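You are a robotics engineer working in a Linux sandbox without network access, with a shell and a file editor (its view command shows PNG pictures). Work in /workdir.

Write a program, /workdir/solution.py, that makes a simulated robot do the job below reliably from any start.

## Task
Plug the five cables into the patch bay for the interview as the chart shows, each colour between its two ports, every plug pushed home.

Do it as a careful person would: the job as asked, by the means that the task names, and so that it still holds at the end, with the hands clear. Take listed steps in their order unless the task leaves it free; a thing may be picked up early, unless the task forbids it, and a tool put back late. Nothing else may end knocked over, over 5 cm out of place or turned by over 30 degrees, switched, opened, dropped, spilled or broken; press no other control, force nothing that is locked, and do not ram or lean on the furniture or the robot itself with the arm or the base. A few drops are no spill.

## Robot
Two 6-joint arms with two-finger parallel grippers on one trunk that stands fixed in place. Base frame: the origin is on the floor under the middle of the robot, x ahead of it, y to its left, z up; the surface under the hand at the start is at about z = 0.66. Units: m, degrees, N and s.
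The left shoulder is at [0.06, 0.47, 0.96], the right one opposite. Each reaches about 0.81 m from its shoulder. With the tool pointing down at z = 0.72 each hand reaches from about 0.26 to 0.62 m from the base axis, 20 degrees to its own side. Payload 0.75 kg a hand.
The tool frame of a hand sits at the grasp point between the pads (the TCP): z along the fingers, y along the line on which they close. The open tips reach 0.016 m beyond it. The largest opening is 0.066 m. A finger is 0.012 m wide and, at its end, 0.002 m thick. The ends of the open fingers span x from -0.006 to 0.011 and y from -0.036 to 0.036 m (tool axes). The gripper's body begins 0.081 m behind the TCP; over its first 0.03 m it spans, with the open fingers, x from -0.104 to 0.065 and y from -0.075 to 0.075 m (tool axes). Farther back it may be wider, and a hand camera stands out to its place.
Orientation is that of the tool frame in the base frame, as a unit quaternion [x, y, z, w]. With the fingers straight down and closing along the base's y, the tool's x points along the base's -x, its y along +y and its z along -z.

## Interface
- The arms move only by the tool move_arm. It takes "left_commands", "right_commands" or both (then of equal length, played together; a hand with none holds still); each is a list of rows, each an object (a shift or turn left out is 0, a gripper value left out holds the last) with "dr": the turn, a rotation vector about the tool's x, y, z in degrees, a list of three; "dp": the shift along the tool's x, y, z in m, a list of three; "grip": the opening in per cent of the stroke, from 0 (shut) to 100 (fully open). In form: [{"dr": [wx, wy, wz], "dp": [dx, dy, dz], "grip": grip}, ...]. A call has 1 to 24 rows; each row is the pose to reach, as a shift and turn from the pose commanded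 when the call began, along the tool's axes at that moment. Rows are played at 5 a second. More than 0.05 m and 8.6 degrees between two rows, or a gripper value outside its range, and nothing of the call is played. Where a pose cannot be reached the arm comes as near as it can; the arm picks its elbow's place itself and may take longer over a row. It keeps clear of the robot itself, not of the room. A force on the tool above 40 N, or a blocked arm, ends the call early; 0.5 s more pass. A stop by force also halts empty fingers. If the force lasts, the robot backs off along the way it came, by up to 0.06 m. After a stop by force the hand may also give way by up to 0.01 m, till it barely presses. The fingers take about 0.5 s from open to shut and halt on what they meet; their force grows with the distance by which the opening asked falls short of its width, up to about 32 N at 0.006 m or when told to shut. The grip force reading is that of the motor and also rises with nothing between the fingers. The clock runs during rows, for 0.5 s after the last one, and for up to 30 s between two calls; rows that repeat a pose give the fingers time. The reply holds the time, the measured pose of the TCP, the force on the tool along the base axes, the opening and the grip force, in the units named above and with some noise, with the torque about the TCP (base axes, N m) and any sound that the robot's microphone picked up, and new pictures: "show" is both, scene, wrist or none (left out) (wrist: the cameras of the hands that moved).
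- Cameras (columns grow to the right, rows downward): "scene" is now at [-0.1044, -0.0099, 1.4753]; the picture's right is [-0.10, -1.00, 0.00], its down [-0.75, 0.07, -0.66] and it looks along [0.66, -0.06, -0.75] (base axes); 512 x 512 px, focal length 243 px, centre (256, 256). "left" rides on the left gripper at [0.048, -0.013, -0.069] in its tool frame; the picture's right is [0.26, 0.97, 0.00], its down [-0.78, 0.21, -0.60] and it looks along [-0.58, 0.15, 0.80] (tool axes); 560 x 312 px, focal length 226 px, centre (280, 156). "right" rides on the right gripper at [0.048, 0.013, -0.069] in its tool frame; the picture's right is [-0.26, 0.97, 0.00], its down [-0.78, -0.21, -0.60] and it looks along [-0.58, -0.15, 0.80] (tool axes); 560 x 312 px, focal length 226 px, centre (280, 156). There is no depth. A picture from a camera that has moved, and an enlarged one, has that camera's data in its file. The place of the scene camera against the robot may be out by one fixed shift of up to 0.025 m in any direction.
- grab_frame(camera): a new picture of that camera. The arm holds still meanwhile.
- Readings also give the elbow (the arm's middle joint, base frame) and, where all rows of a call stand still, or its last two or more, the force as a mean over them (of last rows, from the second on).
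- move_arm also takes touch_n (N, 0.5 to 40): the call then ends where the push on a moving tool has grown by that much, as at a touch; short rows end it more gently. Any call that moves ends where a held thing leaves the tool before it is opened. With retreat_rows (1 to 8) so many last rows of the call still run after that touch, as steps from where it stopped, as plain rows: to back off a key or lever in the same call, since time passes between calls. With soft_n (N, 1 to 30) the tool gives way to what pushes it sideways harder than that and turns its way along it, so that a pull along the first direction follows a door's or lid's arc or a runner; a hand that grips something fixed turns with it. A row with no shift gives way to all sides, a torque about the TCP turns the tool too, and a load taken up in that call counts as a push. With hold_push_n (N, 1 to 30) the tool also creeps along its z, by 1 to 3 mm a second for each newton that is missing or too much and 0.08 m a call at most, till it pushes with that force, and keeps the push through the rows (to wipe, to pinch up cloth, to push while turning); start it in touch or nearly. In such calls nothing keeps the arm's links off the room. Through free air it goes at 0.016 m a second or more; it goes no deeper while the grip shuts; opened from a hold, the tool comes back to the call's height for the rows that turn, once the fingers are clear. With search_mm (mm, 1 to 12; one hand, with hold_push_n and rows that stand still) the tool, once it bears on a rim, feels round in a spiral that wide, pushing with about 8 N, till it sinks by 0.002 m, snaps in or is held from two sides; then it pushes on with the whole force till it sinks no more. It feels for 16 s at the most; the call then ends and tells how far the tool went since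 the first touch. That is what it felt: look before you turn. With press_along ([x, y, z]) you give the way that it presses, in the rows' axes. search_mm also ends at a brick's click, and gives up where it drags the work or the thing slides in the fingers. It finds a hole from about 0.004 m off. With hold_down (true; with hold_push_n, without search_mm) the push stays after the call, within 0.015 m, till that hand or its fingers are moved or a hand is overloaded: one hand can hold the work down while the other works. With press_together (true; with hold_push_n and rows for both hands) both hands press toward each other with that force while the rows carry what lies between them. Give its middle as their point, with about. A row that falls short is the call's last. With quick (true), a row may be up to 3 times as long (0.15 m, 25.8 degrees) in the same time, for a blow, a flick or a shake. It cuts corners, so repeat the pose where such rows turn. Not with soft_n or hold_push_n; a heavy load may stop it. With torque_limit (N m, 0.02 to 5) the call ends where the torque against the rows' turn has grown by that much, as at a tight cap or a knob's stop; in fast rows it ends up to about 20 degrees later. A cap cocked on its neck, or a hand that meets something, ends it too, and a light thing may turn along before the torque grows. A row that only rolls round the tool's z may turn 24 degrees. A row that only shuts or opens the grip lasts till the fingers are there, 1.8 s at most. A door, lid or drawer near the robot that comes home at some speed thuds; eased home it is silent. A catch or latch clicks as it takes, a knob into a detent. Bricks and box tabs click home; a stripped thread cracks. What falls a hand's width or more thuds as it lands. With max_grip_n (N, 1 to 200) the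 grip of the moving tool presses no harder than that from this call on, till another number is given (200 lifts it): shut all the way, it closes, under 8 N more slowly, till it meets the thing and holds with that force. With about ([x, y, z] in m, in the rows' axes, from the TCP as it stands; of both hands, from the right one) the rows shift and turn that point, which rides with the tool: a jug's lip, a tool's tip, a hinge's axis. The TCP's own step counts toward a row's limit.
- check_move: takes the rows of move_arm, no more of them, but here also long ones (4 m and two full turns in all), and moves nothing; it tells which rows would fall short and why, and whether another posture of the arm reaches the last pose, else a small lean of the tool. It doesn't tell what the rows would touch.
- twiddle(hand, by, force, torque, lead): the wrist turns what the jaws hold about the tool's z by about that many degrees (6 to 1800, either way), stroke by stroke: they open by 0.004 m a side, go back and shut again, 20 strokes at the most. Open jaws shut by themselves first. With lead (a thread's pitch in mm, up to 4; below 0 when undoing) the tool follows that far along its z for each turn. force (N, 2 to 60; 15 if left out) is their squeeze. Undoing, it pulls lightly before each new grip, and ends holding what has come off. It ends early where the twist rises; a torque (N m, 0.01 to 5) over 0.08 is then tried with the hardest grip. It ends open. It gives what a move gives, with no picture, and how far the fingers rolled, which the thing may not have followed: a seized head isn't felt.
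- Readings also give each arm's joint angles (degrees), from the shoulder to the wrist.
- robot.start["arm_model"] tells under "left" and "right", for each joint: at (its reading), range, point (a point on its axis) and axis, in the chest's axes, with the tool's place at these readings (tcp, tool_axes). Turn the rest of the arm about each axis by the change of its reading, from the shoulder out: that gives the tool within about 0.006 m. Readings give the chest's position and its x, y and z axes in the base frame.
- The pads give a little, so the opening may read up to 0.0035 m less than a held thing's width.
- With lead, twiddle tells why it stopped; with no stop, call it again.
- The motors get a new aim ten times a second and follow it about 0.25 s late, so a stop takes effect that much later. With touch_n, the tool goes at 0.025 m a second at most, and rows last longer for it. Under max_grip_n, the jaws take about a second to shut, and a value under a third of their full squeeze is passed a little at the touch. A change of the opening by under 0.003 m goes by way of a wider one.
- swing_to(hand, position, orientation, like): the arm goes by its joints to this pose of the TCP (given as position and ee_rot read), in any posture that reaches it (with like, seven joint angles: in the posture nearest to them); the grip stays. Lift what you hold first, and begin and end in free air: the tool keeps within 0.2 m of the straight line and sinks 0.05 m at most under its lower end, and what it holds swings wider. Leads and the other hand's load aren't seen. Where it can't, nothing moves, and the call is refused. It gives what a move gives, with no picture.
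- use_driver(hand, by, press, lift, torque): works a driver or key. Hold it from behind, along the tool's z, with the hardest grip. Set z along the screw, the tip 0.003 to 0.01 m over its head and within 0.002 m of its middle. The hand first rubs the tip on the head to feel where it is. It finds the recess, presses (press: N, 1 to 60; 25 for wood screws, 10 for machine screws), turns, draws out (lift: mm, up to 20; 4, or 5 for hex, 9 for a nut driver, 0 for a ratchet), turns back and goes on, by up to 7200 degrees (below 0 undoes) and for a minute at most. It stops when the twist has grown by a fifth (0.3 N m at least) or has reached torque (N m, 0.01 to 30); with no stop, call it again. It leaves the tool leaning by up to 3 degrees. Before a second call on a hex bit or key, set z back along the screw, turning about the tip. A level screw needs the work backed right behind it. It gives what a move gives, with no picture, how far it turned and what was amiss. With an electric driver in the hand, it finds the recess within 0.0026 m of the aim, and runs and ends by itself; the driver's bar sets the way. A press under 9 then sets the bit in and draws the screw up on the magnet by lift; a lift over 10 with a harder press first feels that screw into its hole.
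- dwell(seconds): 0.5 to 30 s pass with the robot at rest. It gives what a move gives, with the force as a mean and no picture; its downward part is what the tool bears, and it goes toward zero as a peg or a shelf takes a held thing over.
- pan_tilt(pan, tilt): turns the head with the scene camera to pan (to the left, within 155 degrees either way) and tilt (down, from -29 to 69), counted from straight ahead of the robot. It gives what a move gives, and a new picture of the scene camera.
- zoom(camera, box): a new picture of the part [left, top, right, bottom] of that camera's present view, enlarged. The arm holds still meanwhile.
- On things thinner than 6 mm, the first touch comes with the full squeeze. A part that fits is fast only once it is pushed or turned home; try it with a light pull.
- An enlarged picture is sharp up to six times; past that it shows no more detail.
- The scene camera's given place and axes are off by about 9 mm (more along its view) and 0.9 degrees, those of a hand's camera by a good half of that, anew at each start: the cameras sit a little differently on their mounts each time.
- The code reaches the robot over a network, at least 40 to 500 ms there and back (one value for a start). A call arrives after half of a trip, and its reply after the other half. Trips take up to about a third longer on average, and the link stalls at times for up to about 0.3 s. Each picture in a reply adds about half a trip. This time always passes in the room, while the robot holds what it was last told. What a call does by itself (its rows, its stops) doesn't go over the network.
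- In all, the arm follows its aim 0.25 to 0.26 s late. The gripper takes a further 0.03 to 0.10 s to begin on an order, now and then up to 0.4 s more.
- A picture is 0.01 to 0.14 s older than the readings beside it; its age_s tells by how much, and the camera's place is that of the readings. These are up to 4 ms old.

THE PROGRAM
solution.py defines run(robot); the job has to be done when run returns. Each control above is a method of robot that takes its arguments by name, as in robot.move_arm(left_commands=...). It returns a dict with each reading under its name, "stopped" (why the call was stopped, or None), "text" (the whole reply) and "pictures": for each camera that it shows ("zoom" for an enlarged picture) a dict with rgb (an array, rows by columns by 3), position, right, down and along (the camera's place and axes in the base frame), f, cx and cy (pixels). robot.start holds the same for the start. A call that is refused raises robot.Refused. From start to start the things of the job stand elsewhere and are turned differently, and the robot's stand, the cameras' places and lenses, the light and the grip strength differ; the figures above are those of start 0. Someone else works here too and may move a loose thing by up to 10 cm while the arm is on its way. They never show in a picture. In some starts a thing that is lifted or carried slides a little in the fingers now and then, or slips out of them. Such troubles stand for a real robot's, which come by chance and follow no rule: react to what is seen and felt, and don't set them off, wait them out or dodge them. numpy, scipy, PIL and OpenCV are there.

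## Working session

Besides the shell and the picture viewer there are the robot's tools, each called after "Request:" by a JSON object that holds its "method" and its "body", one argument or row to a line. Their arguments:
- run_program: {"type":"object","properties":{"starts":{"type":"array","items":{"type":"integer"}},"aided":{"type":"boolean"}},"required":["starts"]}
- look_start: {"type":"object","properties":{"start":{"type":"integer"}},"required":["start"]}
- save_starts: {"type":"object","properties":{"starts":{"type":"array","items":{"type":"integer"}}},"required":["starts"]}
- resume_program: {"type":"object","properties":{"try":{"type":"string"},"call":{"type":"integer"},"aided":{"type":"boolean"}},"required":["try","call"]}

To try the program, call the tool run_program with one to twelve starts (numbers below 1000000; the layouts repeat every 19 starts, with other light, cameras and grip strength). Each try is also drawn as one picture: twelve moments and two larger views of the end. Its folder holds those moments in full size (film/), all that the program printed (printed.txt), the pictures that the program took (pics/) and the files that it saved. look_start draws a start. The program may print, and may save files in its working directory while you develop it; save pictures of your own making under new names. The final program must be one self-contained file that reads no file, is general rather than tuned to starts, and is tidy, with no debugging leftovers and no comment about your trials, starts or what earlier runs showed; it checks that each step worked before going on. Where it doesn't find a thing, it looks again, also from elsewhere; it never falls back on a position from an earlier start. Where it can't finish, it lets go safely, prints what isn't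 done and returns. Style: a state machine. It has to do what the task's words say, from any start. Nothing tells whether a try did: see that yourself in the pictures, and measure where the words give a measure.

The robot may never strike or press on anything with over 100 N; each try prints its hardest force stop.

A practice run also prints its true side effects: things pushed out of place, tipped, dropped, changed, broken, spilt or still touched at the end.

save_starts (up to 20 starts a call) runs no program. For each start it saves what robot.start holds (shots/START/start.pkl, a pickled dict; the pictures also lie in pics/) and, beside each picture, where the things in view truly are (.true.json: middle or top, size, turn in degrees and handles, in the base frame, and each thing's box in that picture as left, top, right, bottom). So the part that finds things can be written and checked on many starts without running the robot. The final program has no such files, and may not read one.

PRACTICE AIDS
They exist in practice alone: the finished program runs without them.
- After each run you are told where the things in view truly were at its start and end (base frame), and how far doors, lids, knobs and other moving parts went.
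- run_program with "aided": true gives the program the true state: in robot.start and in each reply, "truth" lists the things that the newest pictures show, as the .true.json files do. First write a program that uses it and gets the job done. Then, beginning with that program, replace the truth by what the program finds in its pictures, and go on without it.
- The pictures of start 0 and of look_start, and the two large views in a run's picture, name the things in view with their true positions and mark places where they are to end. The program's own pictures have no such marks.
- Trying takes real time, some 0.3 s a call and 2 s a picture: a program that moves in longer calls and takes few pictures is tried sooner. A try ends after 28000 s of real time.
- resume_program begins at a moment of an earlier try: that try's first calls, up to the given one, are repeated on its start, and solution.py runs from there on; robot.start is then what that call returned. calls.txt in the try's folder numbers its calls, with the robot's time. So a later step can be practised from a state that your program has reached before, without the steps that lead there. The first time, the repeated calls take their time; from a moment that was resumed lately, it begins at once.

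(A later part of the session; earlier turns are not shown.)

View /workdir/m1.png

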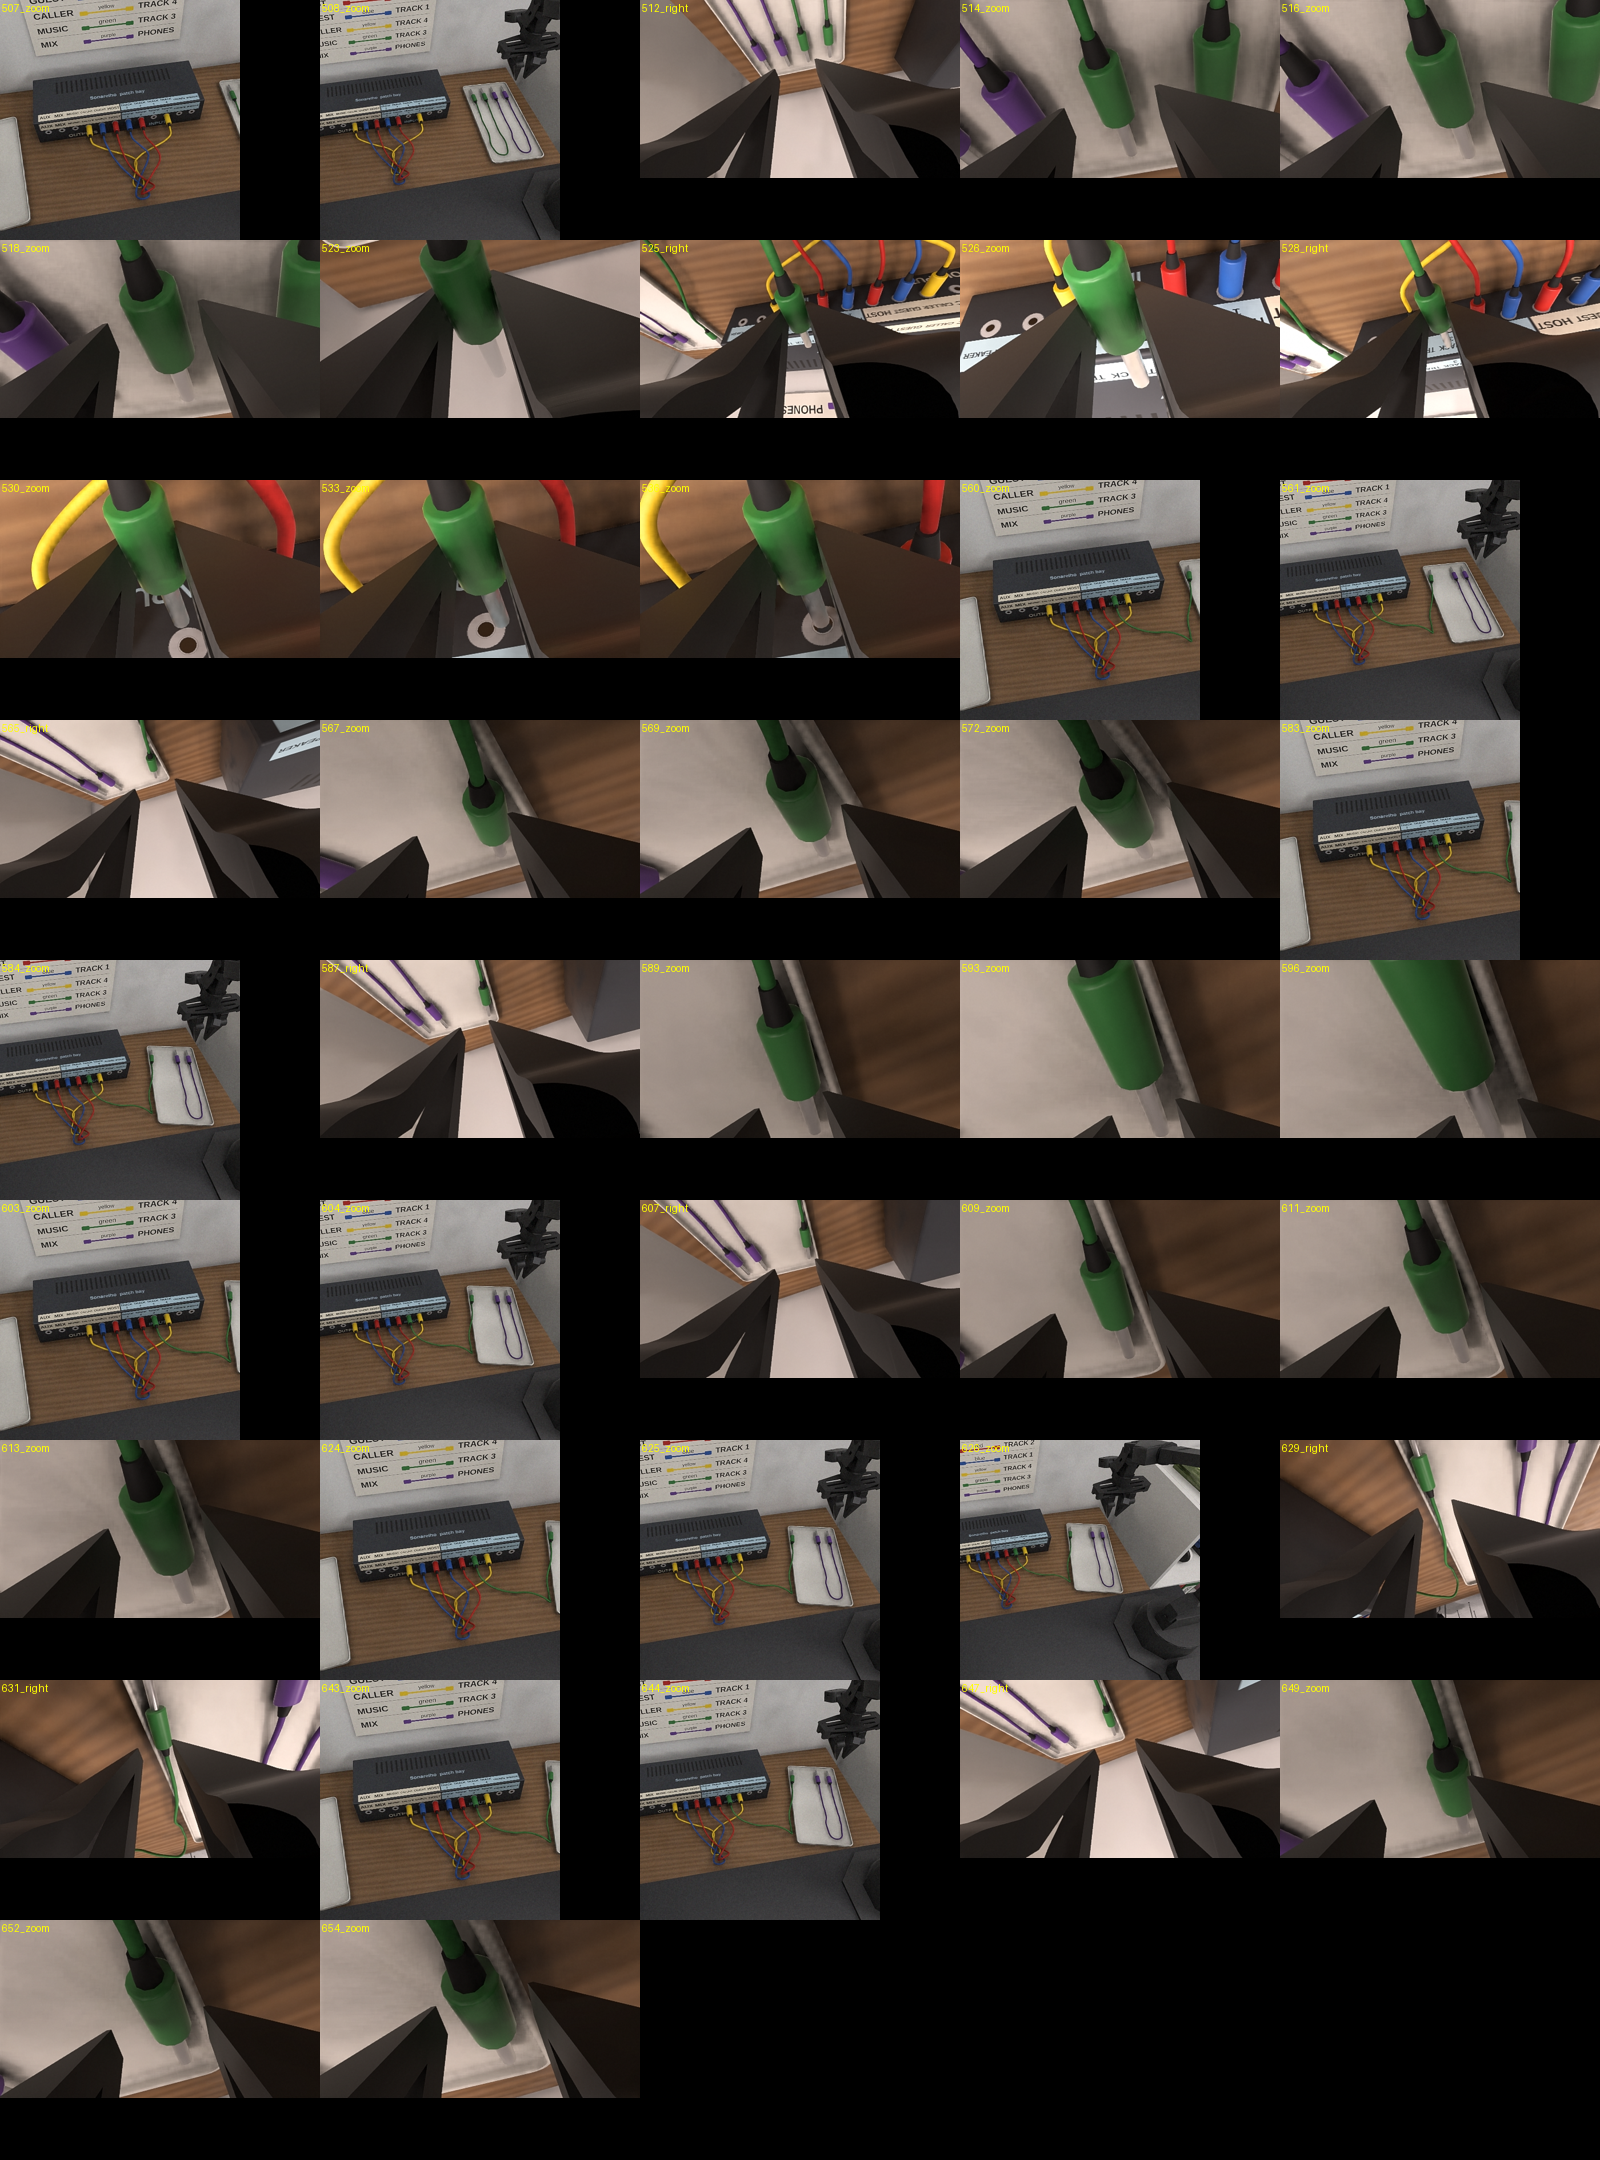

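View /workdir/m2.png

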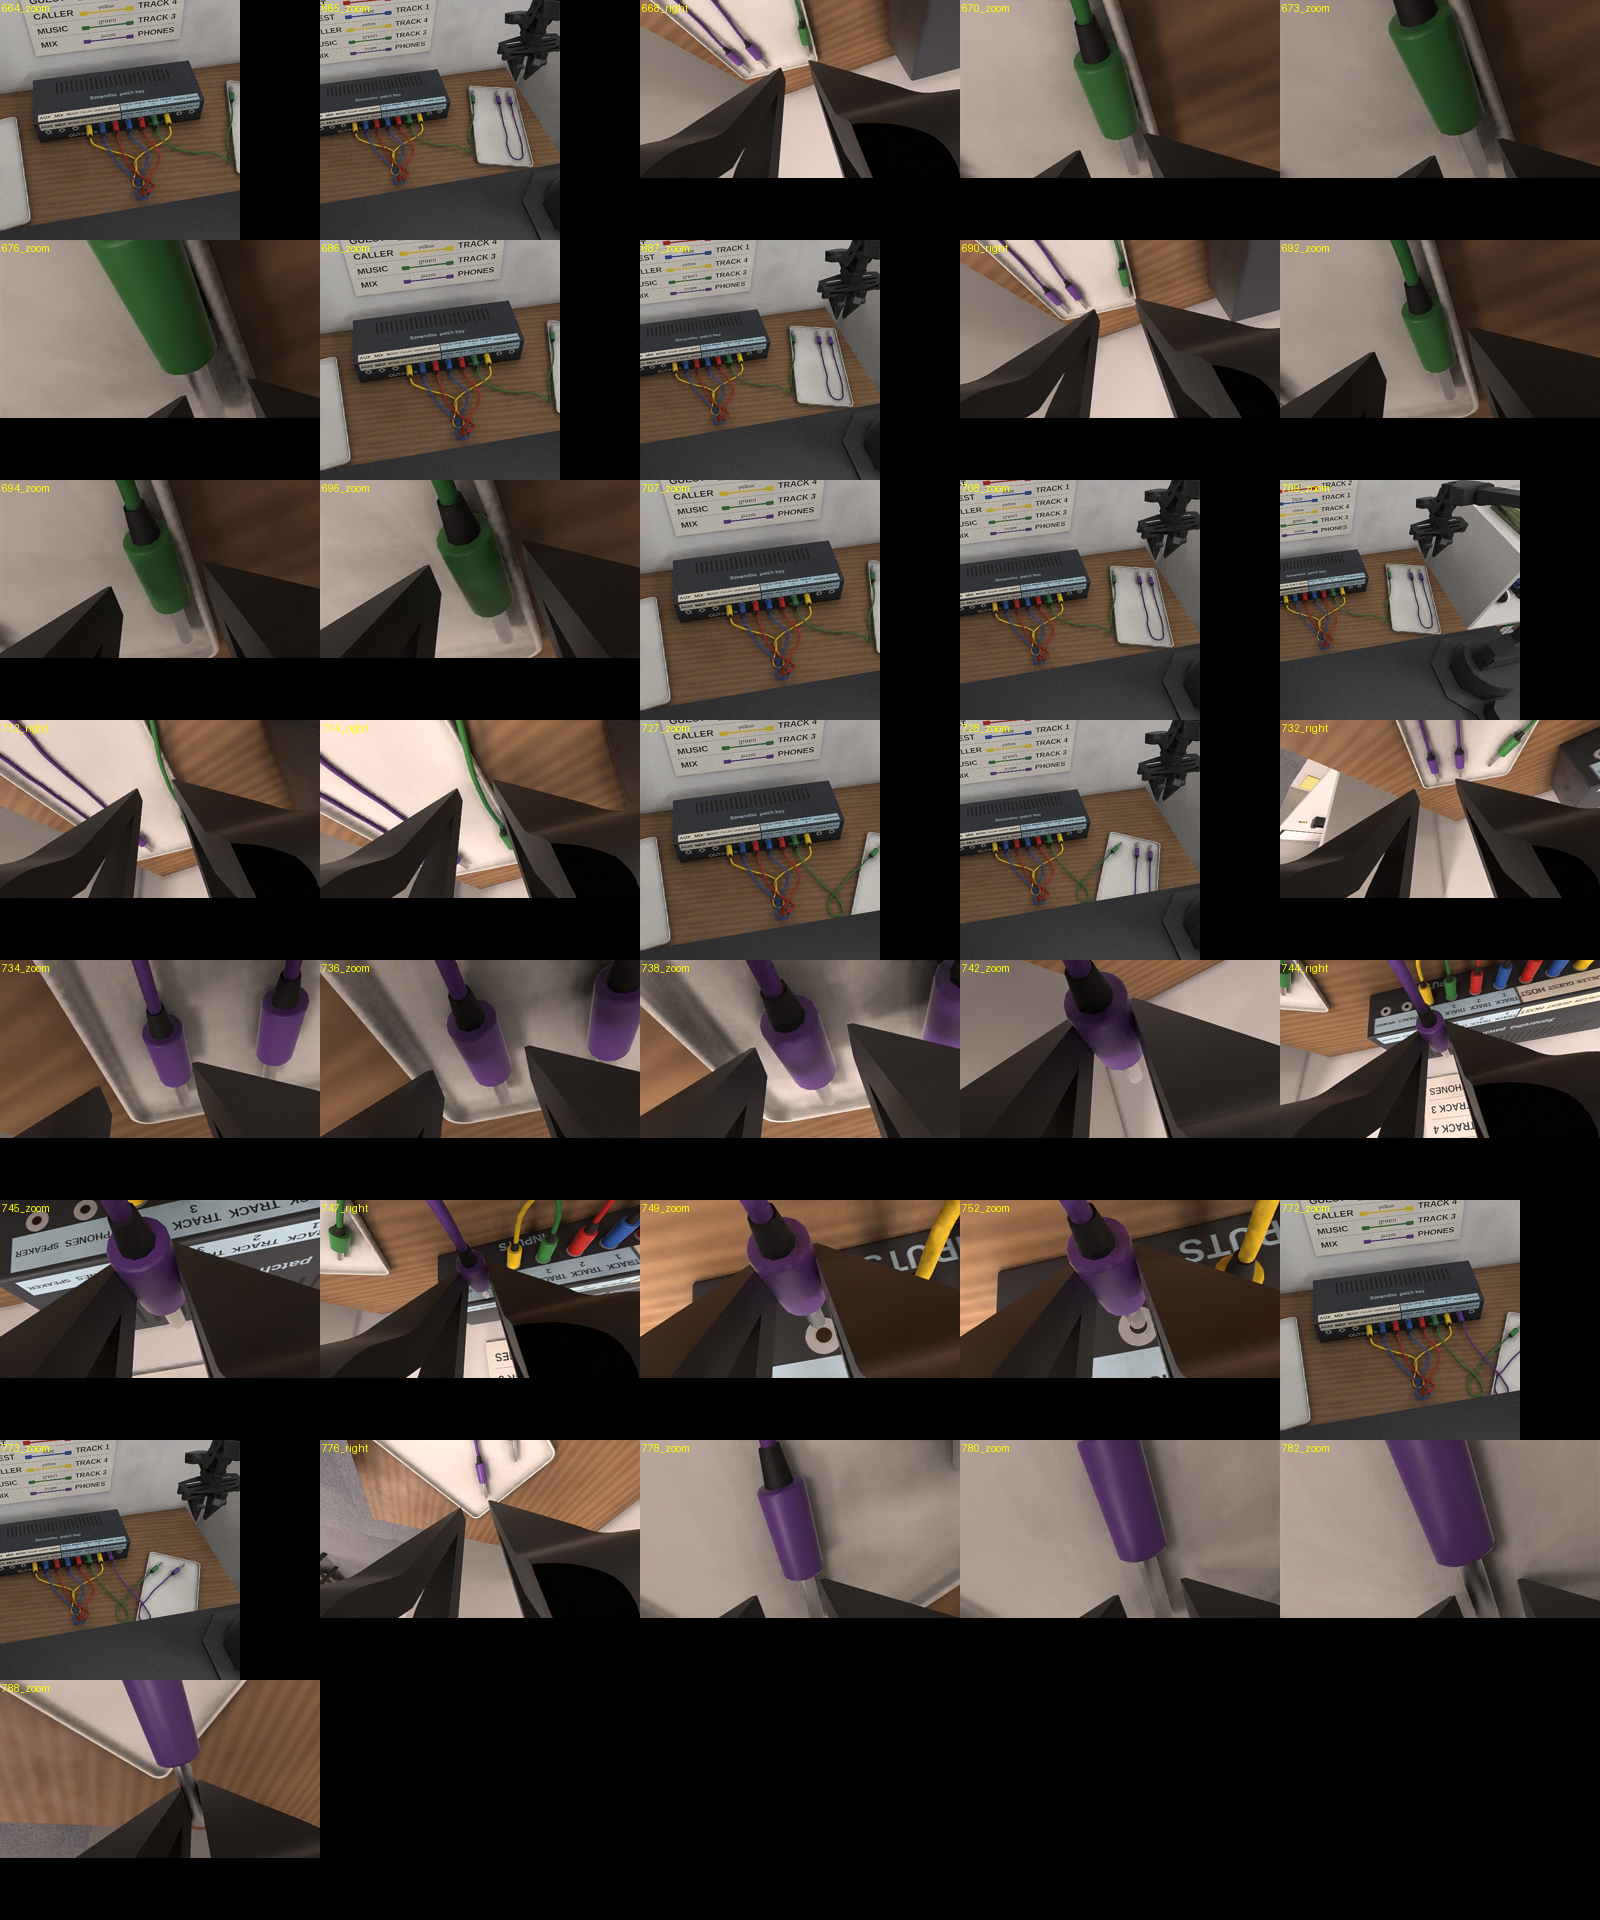

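```bash
cd /workdir; cat src/c_hand.py; grep -n "def wood_mask" -A12 src/b_see.py; grep -n "def spot_cable" -A32 src/b_see.py
```

```text
# ---------------------------------------------------------------- the hands and the room

CABLE_REACH, WALL_MARGIN = 0.42, 0.012
TRUNK_FRONT, TRUNK_TOP = 0.145, 0.865


class Grip:
    """A way to hold a plug: by its barrel, its pin or its cable, the hand rolled about it and leaning along it."""

    # For each part: where it is gripped, the opening before and the widths after, and the rolls and leans worth trying.
    PARTS = {"barrel": (-0.001, 0.026, (0.009, 0.016), (0, 8, -8), (32, 28, 36, 24, 40, 21)),
             "pin": (0.033, 0.018, (0.003, 0.008), (0, 12, -12, 24, -24), (5, 15, 23, 30, 36, -8, -20)),
             "cable": (0.0, 0.022, (0.0, 0.011), (0,), (5, 18, -10, 30))}

    def __init__(self, part, roll, lean, lying):
        self.part, self.roll, self.lean = part, roll, lean
        self.station, self.opening, self.widths = self.PARTS[part][:3]
        self.axes, self.depth = attitude(0, roll, lean), 0.009
        if lying:
            corner = FINGER_HALF * abs(self.axes[2, 0]) + (self.opening / 2 + FINGER_THICK) * abs(self.axes[2, 1])
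            self.depth = FINGER_TIP - (0.0078 - corner) / abs(self.axes[2, 2])

    def pose(self, plug, gap=0.0):
        """The hand's pose, that far before the grip; it comes in from over the barrel, which the camera has to see."""
        R = frame_along(plug.R[:, 0]) @ self.axes
        return plug.p + self.station * (1 - 8 * gap) * plug.R[:, 0] - (self.depth + gap) * R[:, 2], R

    def lookouts(self, plug):
        """Poses from which the camera has the barrel in the part of its picture that the fingers leave free."""
        for distance, aside, upright in ((0.16, 0, 0), (0.12, 0, 0), (0.14, 0, 25), (0.2, 0.02, 0), (0.12, -0.02, 25)):
            R = self.pose(plug)[1] @ turn(Y, upright)
            yield plug.p + R @ [0.3 * distance - 0.028, aside, -distance], R

    def held(self):
        """Where this grip leaves the plug in the tool's frame."""
        axis = self.axes.T @ X
        return self.depth * Z - self.station * axis, axis


class Room:
    """What the hands have to keep clear of."""

    def __init__(self):
        self.bay, self.wall, self.filled = None, np.inf, set()

    def port(self, index):
        return self.bay.p + self.bay.R @ port_place(index)

    def bay_gaps(self, points):
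        """How far each point is from the bay's case."""
        if self.bay is None:
            return np.ones(len(points))
        local = (points - self.bay.p) @ self.bay.R
        return (np.abs(local - X * BAY_DEPTH / 2) - [BAY_DEPTH / 2, BAY_WIDTH / 2, BAY_TOP]).max(1)

    def clearance(self, p, R, width):
        """The least gap round the hand; the fingertips may reach down to the desk and to the bay's top."""
        half = width / 2
        sections = [(0.005, half + 0.002, 0.016), (0.008, half + 0.009, 0.0), (0.011, half + 0.015, -0.015),
                    (0.016, half + 0.038, -0.036), (0.016, half + 0.055, -0.05),
                    (0.025, 0.075, -0.081), (0.04, 0.04, -0.2), (0.045, 0.045, -0.28)]
        points = [(a * x, b * y, z) for x, y, z in sections for a in (-1, 1) for b in (-1, 1)]
        points += [(x, b * 0.033, z) for x, z in ((-0.104, -0.081), (-0.104, -0.111), (0.075, -0.06)) for b in (-1, 1)]
        points = np.array(points) @ R.T + p
        gaps = [self.wall - points[:, 0].max(), points[8:, 2].min() - DESK - 0.005, 0.74 - np.abs(points[:, 1]).max(),
                np.maximum(points[:, 0] - TRUNK_FRONT, points[:, 2] - TRUNK_TOP).min(),
                self.bay_gaps(points)[0 if p[2] < DESK + PORT_HEIGHT + BAY_TOP else 8:].min()]
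        for index in self.filled:
            local = (points - self.port(index)) @ self.bay.R
            gaps.append((np.abs(local + [0.025, 0, 0.02]) - [0.025, 0.0075, 0.0275]).max(1).min())
        return min(gaps)


class Hand(Arm):
    """An arm with its camera and the plug that it holds."""

    def __init__(self, robot, side, room):
        super().__init__(robot, side)
        self.room = room
        self.first_view = View(robot.start["pictures"][side], hand=(self.p, self.R, self.width))
        self.mount = np.zeros(3)
        self.home = np.array([0.40, 0.47 * self.sign, 0.94])
        self.grip = self.centre = self.axis = self.tether = None

    def look(self, point=None, times=2.3):
        """A picture, or an enlarged one round the point.

        The arm settles on after a move, so its pose is renewed from the camera's.
        """
        first, (p, R, _) = self.first_view, self.first_view.hand
        if point is None:
            picture = self.robot.grab_frame(camera=self.side)["pictures"][self.side]
        else:
            box = first.box_round(p + R @ ((point - self.p) @ self.R - self.mount), times)
            picture = self.robot.zoom(camera=self.side, box=box)["pictures"]["zoom"]
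        view = View(picture)
        turned = view.axes @ first.axes.T
        self.p, self.R = view.origin + turned @ (p - first.origin), turned @ R
        view.origin, view.hand = view.origin + self.R @ self.mount, (self.p, self.R, self.width)
        return view

    def calibrate(self):
        """Finds how the camera sits on the hand from the fingertips in its picture."""
        self.set_grip(0.028)
        for lean in (0, 50, 25):
            self.travel(self.home, attitude(0, 0, lean))
            offset, quality = fit_fingertips(self.look())
            trace(self, "mount", offset * 1000, quality)
            if quality > 0.6:
                self.mount = self.mount + offset
                return
        raise Trouble("the %s camera does not show its fingertips" % self.side)

    def free_way(self, start, end):
        """Whether the way between two postures keeps clear of the room and leaves a held cable slack."""
        poses, room = self.kin.way(start, end, 13), self.room
        tips = np.array([FINGER_TIP * Z] + [self.centre + k * self.axis for k in (-0.03, PIN_TIP) if self.holds()])
        if self.holds() and self.tether is not None:
            spans = [norm(p - self.tether) for p, _ in poses]
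            if max(spans) > max(CABLE_REACH, norm(self.p - self.tether) + 0.02):
                return False
        gaps = np.array([(room.clearance(p, R, self.width), room.bay_gaps(tips @ R.T + p).min()) for p, R in poses])
        return np.all(gaps > np.minimum(0.03, gaps[[0, -1]].min(0) - 0.003))

    def move(self, p, R, q, splits=2):
        """One leg of a long move; tells whether the arm got there. A plug is carried in rows, whose way is known."""
        try:
            whole = self.glide(p, R, q) if self.holds() and self.can_glide(q) else self.swing(p, R, q)
        except self.robot.Refused as refusal:
            trace(self, "refused", np.degrees(self.q), np.degrees(q), str(refusal)[:110], str(refusal)[110:220])
            if not self.can_glide(q):
                half = (self.q + q) / 2
                legs = (*self.kin.forward(half)[:2], half), (p, R, q)
                return splits > 0 and all(self.move(*leg, splits - 1) for leg in legs)
            whole = self.glide(p, R, q)
        if not whole:
            self.shift(0.03 * unit((self.home - [0.06, 0, 0] - self.p) * [1, 0, 1]))
            raise Trouble("the %s arm was stopped on its way" % self.side)
        return True

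    def travel(self, p, R, like=None):
        """A long move, by way of a higher pose where the direct way is not free."""
        ends = self.postures(p, R, 3.0 * self.holds())
        if like is not None:
            ends = sorted(ends, key=lambda q: norm(q - like))[:1]
        lift = np.array([-0.04, 0, 0.08])
        here, there = (self.p + lift, self.R), (p + lift, R)
        middle = (self.p + p) / 2 * [0, 1, 0] + [0.38, 0, 0.87], attitude(0, 0, 10)
        detours = [[], [there], [here], [middle], [here, there], [here, middle, there]]
        for detour in detours if self.holds() else detours + [[(self.home, DOWN)]]:
            for end in ends:
                postures = [self.kin.posture_like(*pose, self.q if pose is here else end) for pose in detour] + [end]
                if any(q is None for q in postures) or not all(map(self.free_way, [self.q] + postures, postures)):
                    continue
                trace(self, "travel", len(detour), p, np.degrees(end))
                if all(self.move(*pose, q) for pose, q in zip(detour + [(p, R)], postures)):
                    return
        raise Trouble("the %s arm finds no free way" % self.side)

    def parked(self):
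        return norm(self.p - self.home) < 0.03

    def park(self):
        if not self.parked():
            self.travel(self.home, DOWN)

    def sight(self, colour, plug, shift, twist):
        """The plug near where it was thought to be, seen between the open fingers."""
        view = self.look(plug.p)
        covered = view.finger_mask(margin=0.0005)
        for spread, tries in ((1, 25), (2, 80)):
            seen = fit_plug(view, colour, Fit.guess(plug.p, plug.R, spread * shift, spread * twist), covered, tries)
            trace(self, "sight", (seen.p - plug.p) * 1000, np.degrees(seen.R[:, 0] - plug.R[:, 0]), seen.coloured, seen.met.mean(), seen.fill, plug=(colour, seen))
            if seen.coloured > 25 and seen.met.mean() > 0.35 and seen.fill > FILL:
                return seen
        raise Trouble("the %s plug is not where it was" % colour)

    def find_offered(self, colour, guess, grip):
        """The plug that the other hand holds out; the two hands' readings differ by some centimetres."""
        p, R = grip.pose(guess, 0.11)
        for offset in ([-0.018, 0, 0], [-0.045, 0, -0.01], [0.01, 0.025, -0.02], [-0.02, -0.03, -0.03]):
            self.travel(p + R @ offset, R)
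            view = self.look(guess.p, 1.5)
            plug = spot_offered(view, colour, guess, view.finger_mask())
            if plug is not None:
                return plug
        raise Trouble("the %s hand does not see the plug that is held out" % self.side)

    def grasp(self, colour, plug, grip, shortfall=0.005):
        """Closes in on the plug from a little way off, looking again at each step, and grips it."""
        for gap, shift, twist in ((0.022, 0.008, 6), (0.007, 0.004, 3), (0.0, 0.003, 3)):
            plug = self.sight(colour, plug, shift, twist)
            self.settle(*grip.pose(plug, gap), 0.002 if gap else 0.0015, 2, touch_n=18)
        short = (grip.pose(plug)[0] - self.p) @ self.R[:, 2]
        if short > shortfall:
            raise Trouble("something is in the fingers' way to the %s plug" % colour)
        if short > 0.0005:  # The fingertips bear on the desk, where they would drag as they shut.
            self.steer(self.p - 0.0004 * self.R[:, 2], self.R)
        if not self.set_grip(0.0):  # A stop by force halts the fingers and makes the hand give way.
            self.set_grip(0.0)
        trace(self, "gripped", self.width, self.force, (grip.pose(plug)[0] - self.p) @ self.R * 1000)
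        if not grip.widths[0] < self.width < grip.widths[1]:
            self.set_grip(grip.opening)
            raise Trouble("the fingers did not close on the %s plug" % colour)
        self.grip, (self.centre, self.axis) = grip, grip.held()

    def pinch_cable(self, colour, spot, grip):
        """Comes down over the cable, looking again on the way, till the fingertips touch, and shuts them.

        They shut in two steps, so that a finger that has landed on a tray's rim comes off it and sinks further.
        """
        for gap in (0.035, 0.02):
            seen = [found for found in spot_cable(self.look(), colour) if found.R[:, 0] @ spot.R[:, 0] > 0.85]
            seen = min(seen, key=lambda found: norm(found.p - spot.p), default=None)
            trace(self, "cable", None if seen is None else (seen.p - spot.p) * 1000)
            if seen is None or norm(seen.p - spot.p) > 0.045:
                raise Trouble("the %s cable is not where it was" % colour)
            spot = Fit(spot.p + seen.R[:, 1] * ((seen.p - spot.p) @ seen.R[:, 1]), spot.R, None)
            self.settle(*grip.pose(spot, gap), 0.003, 2, touch_n=15)
        for opening in (0.008, 0.0):
            self.steer(*grip.pose(spot, -0.02), step=0.005, touch_n=9)
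            self.set_grip(opening)
            trace(self, "pinched", self.width, self.p, self.force)
        if self.width > grip.widths[1]:
            raise Trouble("the fingers did not close on the %s cable" % colour)

    def holds(self):
        return self.grip is not None and self.grip.widths[0] < self.width < self.grip.widths[1]

    def see_held(self, colour):
        """Measures how the plug sits in the fingers; returns the picture."""
        by_pin, fits = self.grip.part == "pin", []
        view = self.look(self.p + self.R @ (self.centre + (0 if by_pin else 0.012) * self.axis), 1.6 if by_pin else 2.3)
        covered = view.finger_mask((-self.sign,), 0.0003)
        for slide, swing, tries in ((0.002, 3, 6), (0.005, 8, 20), (0.01, 20, 60)):
            across, play = (0.0015, 4) if by_pin else (slide / 5, 0.8)
            prior = Fit.guess(self.p + self.R @ self.centre, frame_along(self.R @ self.axis),
                              (slide, across, slide), (play, swing, play), self.R)
            fits.append(fit_plug(view, colour, prior, covered, tries))
            seen = max(fits, key=lambda fit: (fit.coloured + fit.met.sum()) * min(fit.fill, 0.85) - 4 * fits.index(fit))
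            if seen.coloured > 38 and seen.fill > 0.85 and seen.met.mean() > 0.7:
                break
        trace(self, "held", (seen.p - self.p) @ self.R * 1000, self.lean(), np.degrees((seen.R[:, 0] @ self.R - self.axis)), fits.index(seen), seen.coloured, seen.met.mean(), seen.fill, plug=(colour, seen))
        if not self.holds() or seen.coloured < 22 or seen.fill < 0.5:
            raise Trouble("the %s plug is not in the fingers as it should be" % colour)
        self.centre, self.axis = (seen.p - self.p) @ self.R, seen.R[:, 0] @ self.R
        return view

    def lean(self):
        return np.degrees(np.arctan2(self.axis[2], -self.axis[0]))

    def carrying(self, centre, axes, roll):
        """The pose that brings the held plug's barrel to centre, its tip along the first of the axes."""
        R = axes @ attitude(0, roll, self.lean())
        R = rotmat(np.cross(R @ self.axis, axes[:, 0])) @ R
        return centre - R @ self.centre, R

    def let_go(self, back):
        """Opens the fingers and draws them back along themselves."""
        opening, self.grip = self.grip.opening - 0.002 if self.grip else max(self.width, 0.018), None
        self.set_grip(opening)
        for share in (0.3, 0.7):
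            self.steer(self.p - share * back * self.R[:, 2], self.R, step=0.015)
507:def wood_mask(view):
508-    hue, saturation, value = view.hsv
509-    return ndimage.binary_opening((hue > 15) & (hue < 38) & (saturation > 0.33) & (value > 40), np.ones((3, 3)))
510-
511-
512-def find_wall(view, bay):
513-    """How far ahead the wall stands: where the wooden desk top ends beside the bay."""
514-    places = view.on_level(np.argwhere(wood_mask(view))[:, ::-1], DESK)
515-    aside = np.abs(places[:, 1] - bay.p[1])
516-    places = places[(aside > BAY_WIDTH / 2 + 0.03) & (np.abs(places[:, 1]) < 0.55) & (places[:, 0] < 0.85)]
517-    bands = np.rint(places[:, 1] / 0.04)
518-    ends = [places[bands == band, 0].max() for band in np.unique(bands)]
519-    return max(np.median(ends) if ends else 0.0, bay.p[0] + BAY_DEPTH)
462:def spot_cable(view, colour):
463-    """Places on the desk where the cable of that colour runs straight, each with its direction either way."""
464-    places = view.on_level(np.argwhere(colour_mask(view, colour) & ~view.finger_mask())[:, ::-1], DESK + 0.008)
465-    places = places[(np.abs(places[:, 0] - 0.42) < 0.25) & (np.abs(places[:, 1]) < 0.72)]
466-    found, left = [], np.ones(len(places), bool)
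467-    while left.any():
468-        gaps = np.linalg.norm(places - places[left.argmax()], axis=1)
469-        left &= gaps > 0.01
470-        near = places[gaps < 0.015]
471-        _, spread, ways = np.linalg.svd(near - near.mean(0), full_matrices=False)
472-        if len(near) > 15 and spread[1] < 0.35 * spread[0]:
473-            found += [Fit(near.mean(0), frame_along(sign * ways[0]), None) for sign in (1, -1)]
474-    return found
475-
476-
477-def spot_offered(view, colour, guess, covered):
478-    """The plug that the other hand holds out some way from the guess, or None; its width tells how far it is."""
479-    thickness = ndimage.distance_transform_edt(colour_mask(view, colour) & ~covered)
480-    labels, count = ndimage.label(thickness > 0.6 * BARREL_RADIUS * view.scale(guess.p))
481-    found = []
482-    for label in range(1, count + 1):
483-        ray = view.ray(ndimage.center_of_mass(thickness ** 4, labels, label)[::-1])
484-        distance = view.f * BARREL_RADIUS / thickness[labels == label].max() / (ray @ view.axes[:, 2])
485-        prior = Fit.guess(view.origin + distance * ray, guess.R, (0.08 * distance, 0.003, 0.003), 8, frame_along(ray))
486-        fit = fit_plug(view, colour, prior, covered, 30)
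487-        trace(None, "offered", (fit.p - guess.p) * 1000, np.degrees(fit.R[:, 0] - guess.R[:, 0]), fit.coloured, fit.fill)
488-        if fit.coloured > 30 and fit.fill > FILL and norm(fit.p - guess.p) < 0.07:
489-            found.append(fit)
490-    return min(found, key=lambda fit: norm(fit.p - guess.p), default=None)
491-
492-
493-def plug_gap(view, bay, index, colour):
494-    """How far the plug of that colour stands out of the port, or None if there is none."""
```

```bash
cd /workdir; sed -n 1,135p src/b_see.py; cat src/x_dev.py; cat ed1.py; cat sb.sh
```

```text
# ---------------------------------------------------------------- pictures and edge fitting

FINGER_TIP, FINGER_HALF, FINGER_THICK = 0.016, 0.005, 0.002
FINGER_FLARE, FINGER_WEDGE, FINGER_SLOPE = 0.2, 0.42, 0.08
# Cross-sections of a finger's blade and knuckle: height along the tool, half width, inner and outer face.
FINGER_PARTS = (((0.016, 0.005, 0.0, 0.002), (-0.045, 0.0175, 0.005, 0.028)),
                ((-0.036, 0.015, 0.008, 0.038), (-0.050, 0.015, 0.008, 0.055)))


class View:
    """A picture with its camera."""

    def __init__(self, picture, shift=0.0, hand=None):
        self.rgb = np.asarray(picture["rgb"], np.float32)[..., :3]
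        self.origin = np.array(picture["position"], float) + shift
        self.hand = hand
        axes = np.array([picture["right"], picture["down"], picture["along"]], float).T
        self.axes = Rotation.from_matrix(axes).as_matrix()
        self.f = float(picture["f"])
        self.centre = np.array([picture["cx"], picture["cy"]], float) - 0.5
        self.size = np.array(self.rgb.shape[1::-1])
        self.hsv = cv2.split(cv2.cvtColor(cv2.GaussianBlur(self.rgb, (0, 0), 0.7), cv2.COLOR_RGB2HSV))

    def local(self, points):
        return (points - self.origin) @ self.axes

    def project(self, points):
        local = self.local(points)
        return self.centre + self.f * local[..., :2] / np.maximum(local[..., 2:], 1e-3)

    def ray(self, pixels):
        flat = (np.asarray(pixels, float) - self.centre) / self.f
        return unit(np.concatenate([flat, np.ones_like(flat[..., :1])], axis=-1) @ self.axes.T)

    def on_level(self, pixels, height):
        ray = self.ray(pixels)
        return self.origin + ray * (height - self.origin[2]) / np.minimum(ray[..., 2:], -1e-3)

    def holds(self, pixels, margin=0.0):
        return np.all((pixels >= margin) & (pixels <= self.size - 1 - margin), axis=-1)

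    def box_round(self, point, times):
        """The part of the picture round the point that a zoom enlarges so many times."""
        half = self.size / 2 / times
        middle = np.clip(self.project(point), half, self.size - half)
        return [int(edge) for edge in np.r_[middle - half, middle + half]]

    def scale(self, points):
        """Pixels to a metre at the points."""
        return self.f / np.maximum(self.local(points)[..., 2], 0.03)

    def finger_mask(self, sides=(-1, 1), margin=0.001):
        """Where the fingers of the camera's own hand cover the picture."""
        mask = np.zeros(self.rgb.shape[:2], np.uint8)
        if self.hand is not None:
            p, R, width = self.hand
            for side in sides:
                for part in FINGER_PARTS:
                    corners = [(x * half, side * (width / 2 + y), z)
                               for z, half, inner, outer in part for x in (-1, 1) for y in (inner, outer)]
                    pixels = self.project(np.array(corners) @ R.T + p)
                    cv2.fillConvexPoly(mask, cv2.convexHull(np.rint(pixels).astype(np.int32)), 1)
        return cv2.dilate(mask, disc(round(margin * self.f / 0.09))) > 0

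    def shows(self, points, covered):
        """Which points lie in the picture and outside the mask."""
        pixels = self.project(points)
        column, row = np.clip(np.rint(pixels), 0, self.size - 1).astype(int).T
        return self.holds(pixels, 2) & (self.local(points)[:, 2] > 0.02) & ~covered[row, column]


def disc(radius):
    return cv2.getStructuringElement(cv2.MORPH_ELLIPSE, (2 * int(radius) + 1,) * 2)


def sample(image, pixels):
    pixels = np.asarray(pixels, np.float32)
    return cv2.remap(image, pixels[..., 0], pixels[..., 1], cv2.INTER_LINEAR, borderMode=cv2.BORDER_REPLICATE)


def find_edges(image, pixels, normals, reach):
    """Along each normal: the offset, in pixels, of the best edge, and its steepness.

    In a grey image an edge is a fall in brightness, in a colour image any change.
    """
    steps = np.arange(-np.ceil(reach) - 1.5, np.ceil(reach) + 1.6, 0.5)
    line = pixels[:, None] + steps[:, None] * normals[:, None]
    across = normals[:, None, ::-1] * [1, -1]
    left, middle, right = (sample(image, line + side * across) for side in (-1.0, 0.0, 1.0))
    profile = (left + middle + right) / 3
    fall, skew = profile[:, :-2] - profile[:, 2:], (left - right)[:, 1:-1]
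    if image.ndim == 3:
        fall, skew = np.linalg.norm(fall, axis=2), np.linalg.norm(skew, axis=2)
    fall, steps = fall - 0.5 * np.abs(skew), steps[1:-1]
    peaks = (fall[:, 1:-1] >= fall[:, :-2]) & (fall[:, 1:-1] >= fall[:, 2:])
    best = 1 + np.argmax(peaks * fall[:, 1:-1] * np.exp(-(steps[1:-1] / reach) ** 2), axis=1)
    rows = np.arange(len(pixels))
    before, peak, after = (fall[rows, best + k] for k in (-1, 0, 1))
    fine = 0.25 * (before - after) / np.minimum(before - 2 * peak + after, -1e-6)
    return steps[best] + np.clip(fine, -0.25, 0.25), peak * peaks[rows, best - 1]


class Fit:
    """A model's pose, how well it is known (covariance), and how well each point of its outline met an edge."""

    def __init__(self, p, R, doubt, met=np.zeros(1)):
        self.p, self.R, self.doubt, self.met = p, R, doubt, met

    @classmethod
    def guess(cls, p, R, shift, twist, axes=np.eye(3)):
        """A pose that may be off by shift (m) and twist (degrees) along the axes."""
        spread = np.kron(np.eye(2), axes) * np.r_[np.ones(3) * shift, np.ones(3) * np.radians(twist)]
        return cls(np.asarray(p, float), R, spread @ spread.T)

    def scatter(self, count):
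        """This pose and others that are as likely."""
        steps = np.random.default_rng(0).multivariate_normal(np.zeros(6), self.doubt, count - 1)
        return [self] + [Fit(self.p + step[:3], rotmat(step[3:]) @ self.R, self.doubt) for step in steps]


def fit_edges(view, image, outline, prior, reaches, contrast, start=None):
    """Moves a rigid model till its outline lies on the picture's edges.

    outline(p, R) gives points on the edges, their tangents, and directions toward the darker side.
    """
    p, R = (start or prior).p, (start or prior).R
    known = np.linalg.inv(prior.doubt)
    for reach in reaches:
        points, tangents, outward = outline(p, R)
        if len(points) < 8:
            return Fit(prior.p, prior.R, prior.doubt)
        pixels = view.project(points)
        along = unit(view.project(points + 1e-4 * tangents) - pixels + 1e-12)


import pickle as _pickle
LOG=[]; _last={}
def _fmt(x):
    if isinstance(x,np.ndarray): return '['+' '.join(('%.3f' if np.abs(x).max()<1.0001 else '%.1f')%v for v in x.ravel())+']'
    if isinstance(x,(float,np.floating)): return '%.4g'%x
    if isinstance(x,list): return '['+' '.join(_fmt(v) for v in x)+']'
    return str(x)[:110]
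def trace(hand,tag,*values,plug=None,port=None):
    extra=''; tr=_last.get('truth') or []
    col=(plug or port or [None])[0]; tp=[t for t in tr if col and t['name']==col+' jack plug']
    if tp and hand is not None:
        t=min(tp,key=lambda t:norm(np.array(t['centre'])-hand.p)); c=np.array(t['centre'])
        if plug: extra=' | true-seen '+_fmt((c-plug[1].p-0.01*plug[1].R[:,0])*1000)
        bay=[b for b in tr if b['name']=='patch bay']
        if bay: _last['bay']=bay[0]
        if port and 'bay' in _last:
            b=_last['bay']; Rb=turn(Z,b['yaw']+90); hole=np.array(b['centre'])+Rb@(port_place(port[1])+[-0.08,0,0.001]); yaw=(t['yaw']+180)%180-90
            extra=' | true mid '+_fmt((c+0.035*X-hole)*1000)+' yaw %d tilt %d'%(yaw,t['tilt']-90)+' bay '+_fmt(np.array(b['centre']))
    line='%.0f #%d %s %s %s%s'%(_last.get('t',0),_last.get('n',0),hand.side[0] if hand else '-',tag,' '.join(_fmt(v) for v in values),extra)
    print(line); LOG.append(dict(trace=line))
class _Spy:
    def __init__(s,robot): s.r=robot; s.start=robot.start; s.Refused=robot.Refused; LOG.append(dict(start=robot.start))
    def __getattr__(s,name):
        def call(**k):
            r=getattr(s.r,name)(**k); _last['n']=_last.get('n',0)+1
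            if 't' in r: _last['t']=r['t']
            if r.get('truth'): _last['truth']=r['truth']
            LOG.append(dict(n=_last['n'],call=name,args=k,r=r)); return r
        return call
_run=run
def run(robot):
    try: _run(_Spy(robot))
    except Exception:
        import traceback; print(traceback.format_exc())
    finally: _pickle.dump(LOG,open('log.pkl','wb')); print('\n'*30+' '*3000)
def sub(p,*pairs):
    s=open(p).read()
    for a,b in pairs:
        assert s.count(a)==1,(p,a,s.count(a)); s=s.replace(a,b)
    open(p,'w').write(s)
grep -v '^\s*$' /workdir/runs/$1/printed.txt | grep -e ' route ' -e Setback -e ' stop ' -e 'pushed.*False' -e 'Not done' -e 'All five' -e 'lay_down' -e grip_again -e Error -e abandon | sed 's/ | true mid/ |/; s/ bay \[.*//; s/ route / /; s/stopped in row . (\(left\|right\) hand): //' | awk '{ if ($5 ~ /^[0-9]+$/ && ($6=="pin"||$6=="barrel")) print $1,$2,$3,$4,$5,$6,$7,$8,$9,$11,$12,$14,$15,$(NF-2),$(NF-1); else print }' | cut -c1-${2:-130}
```

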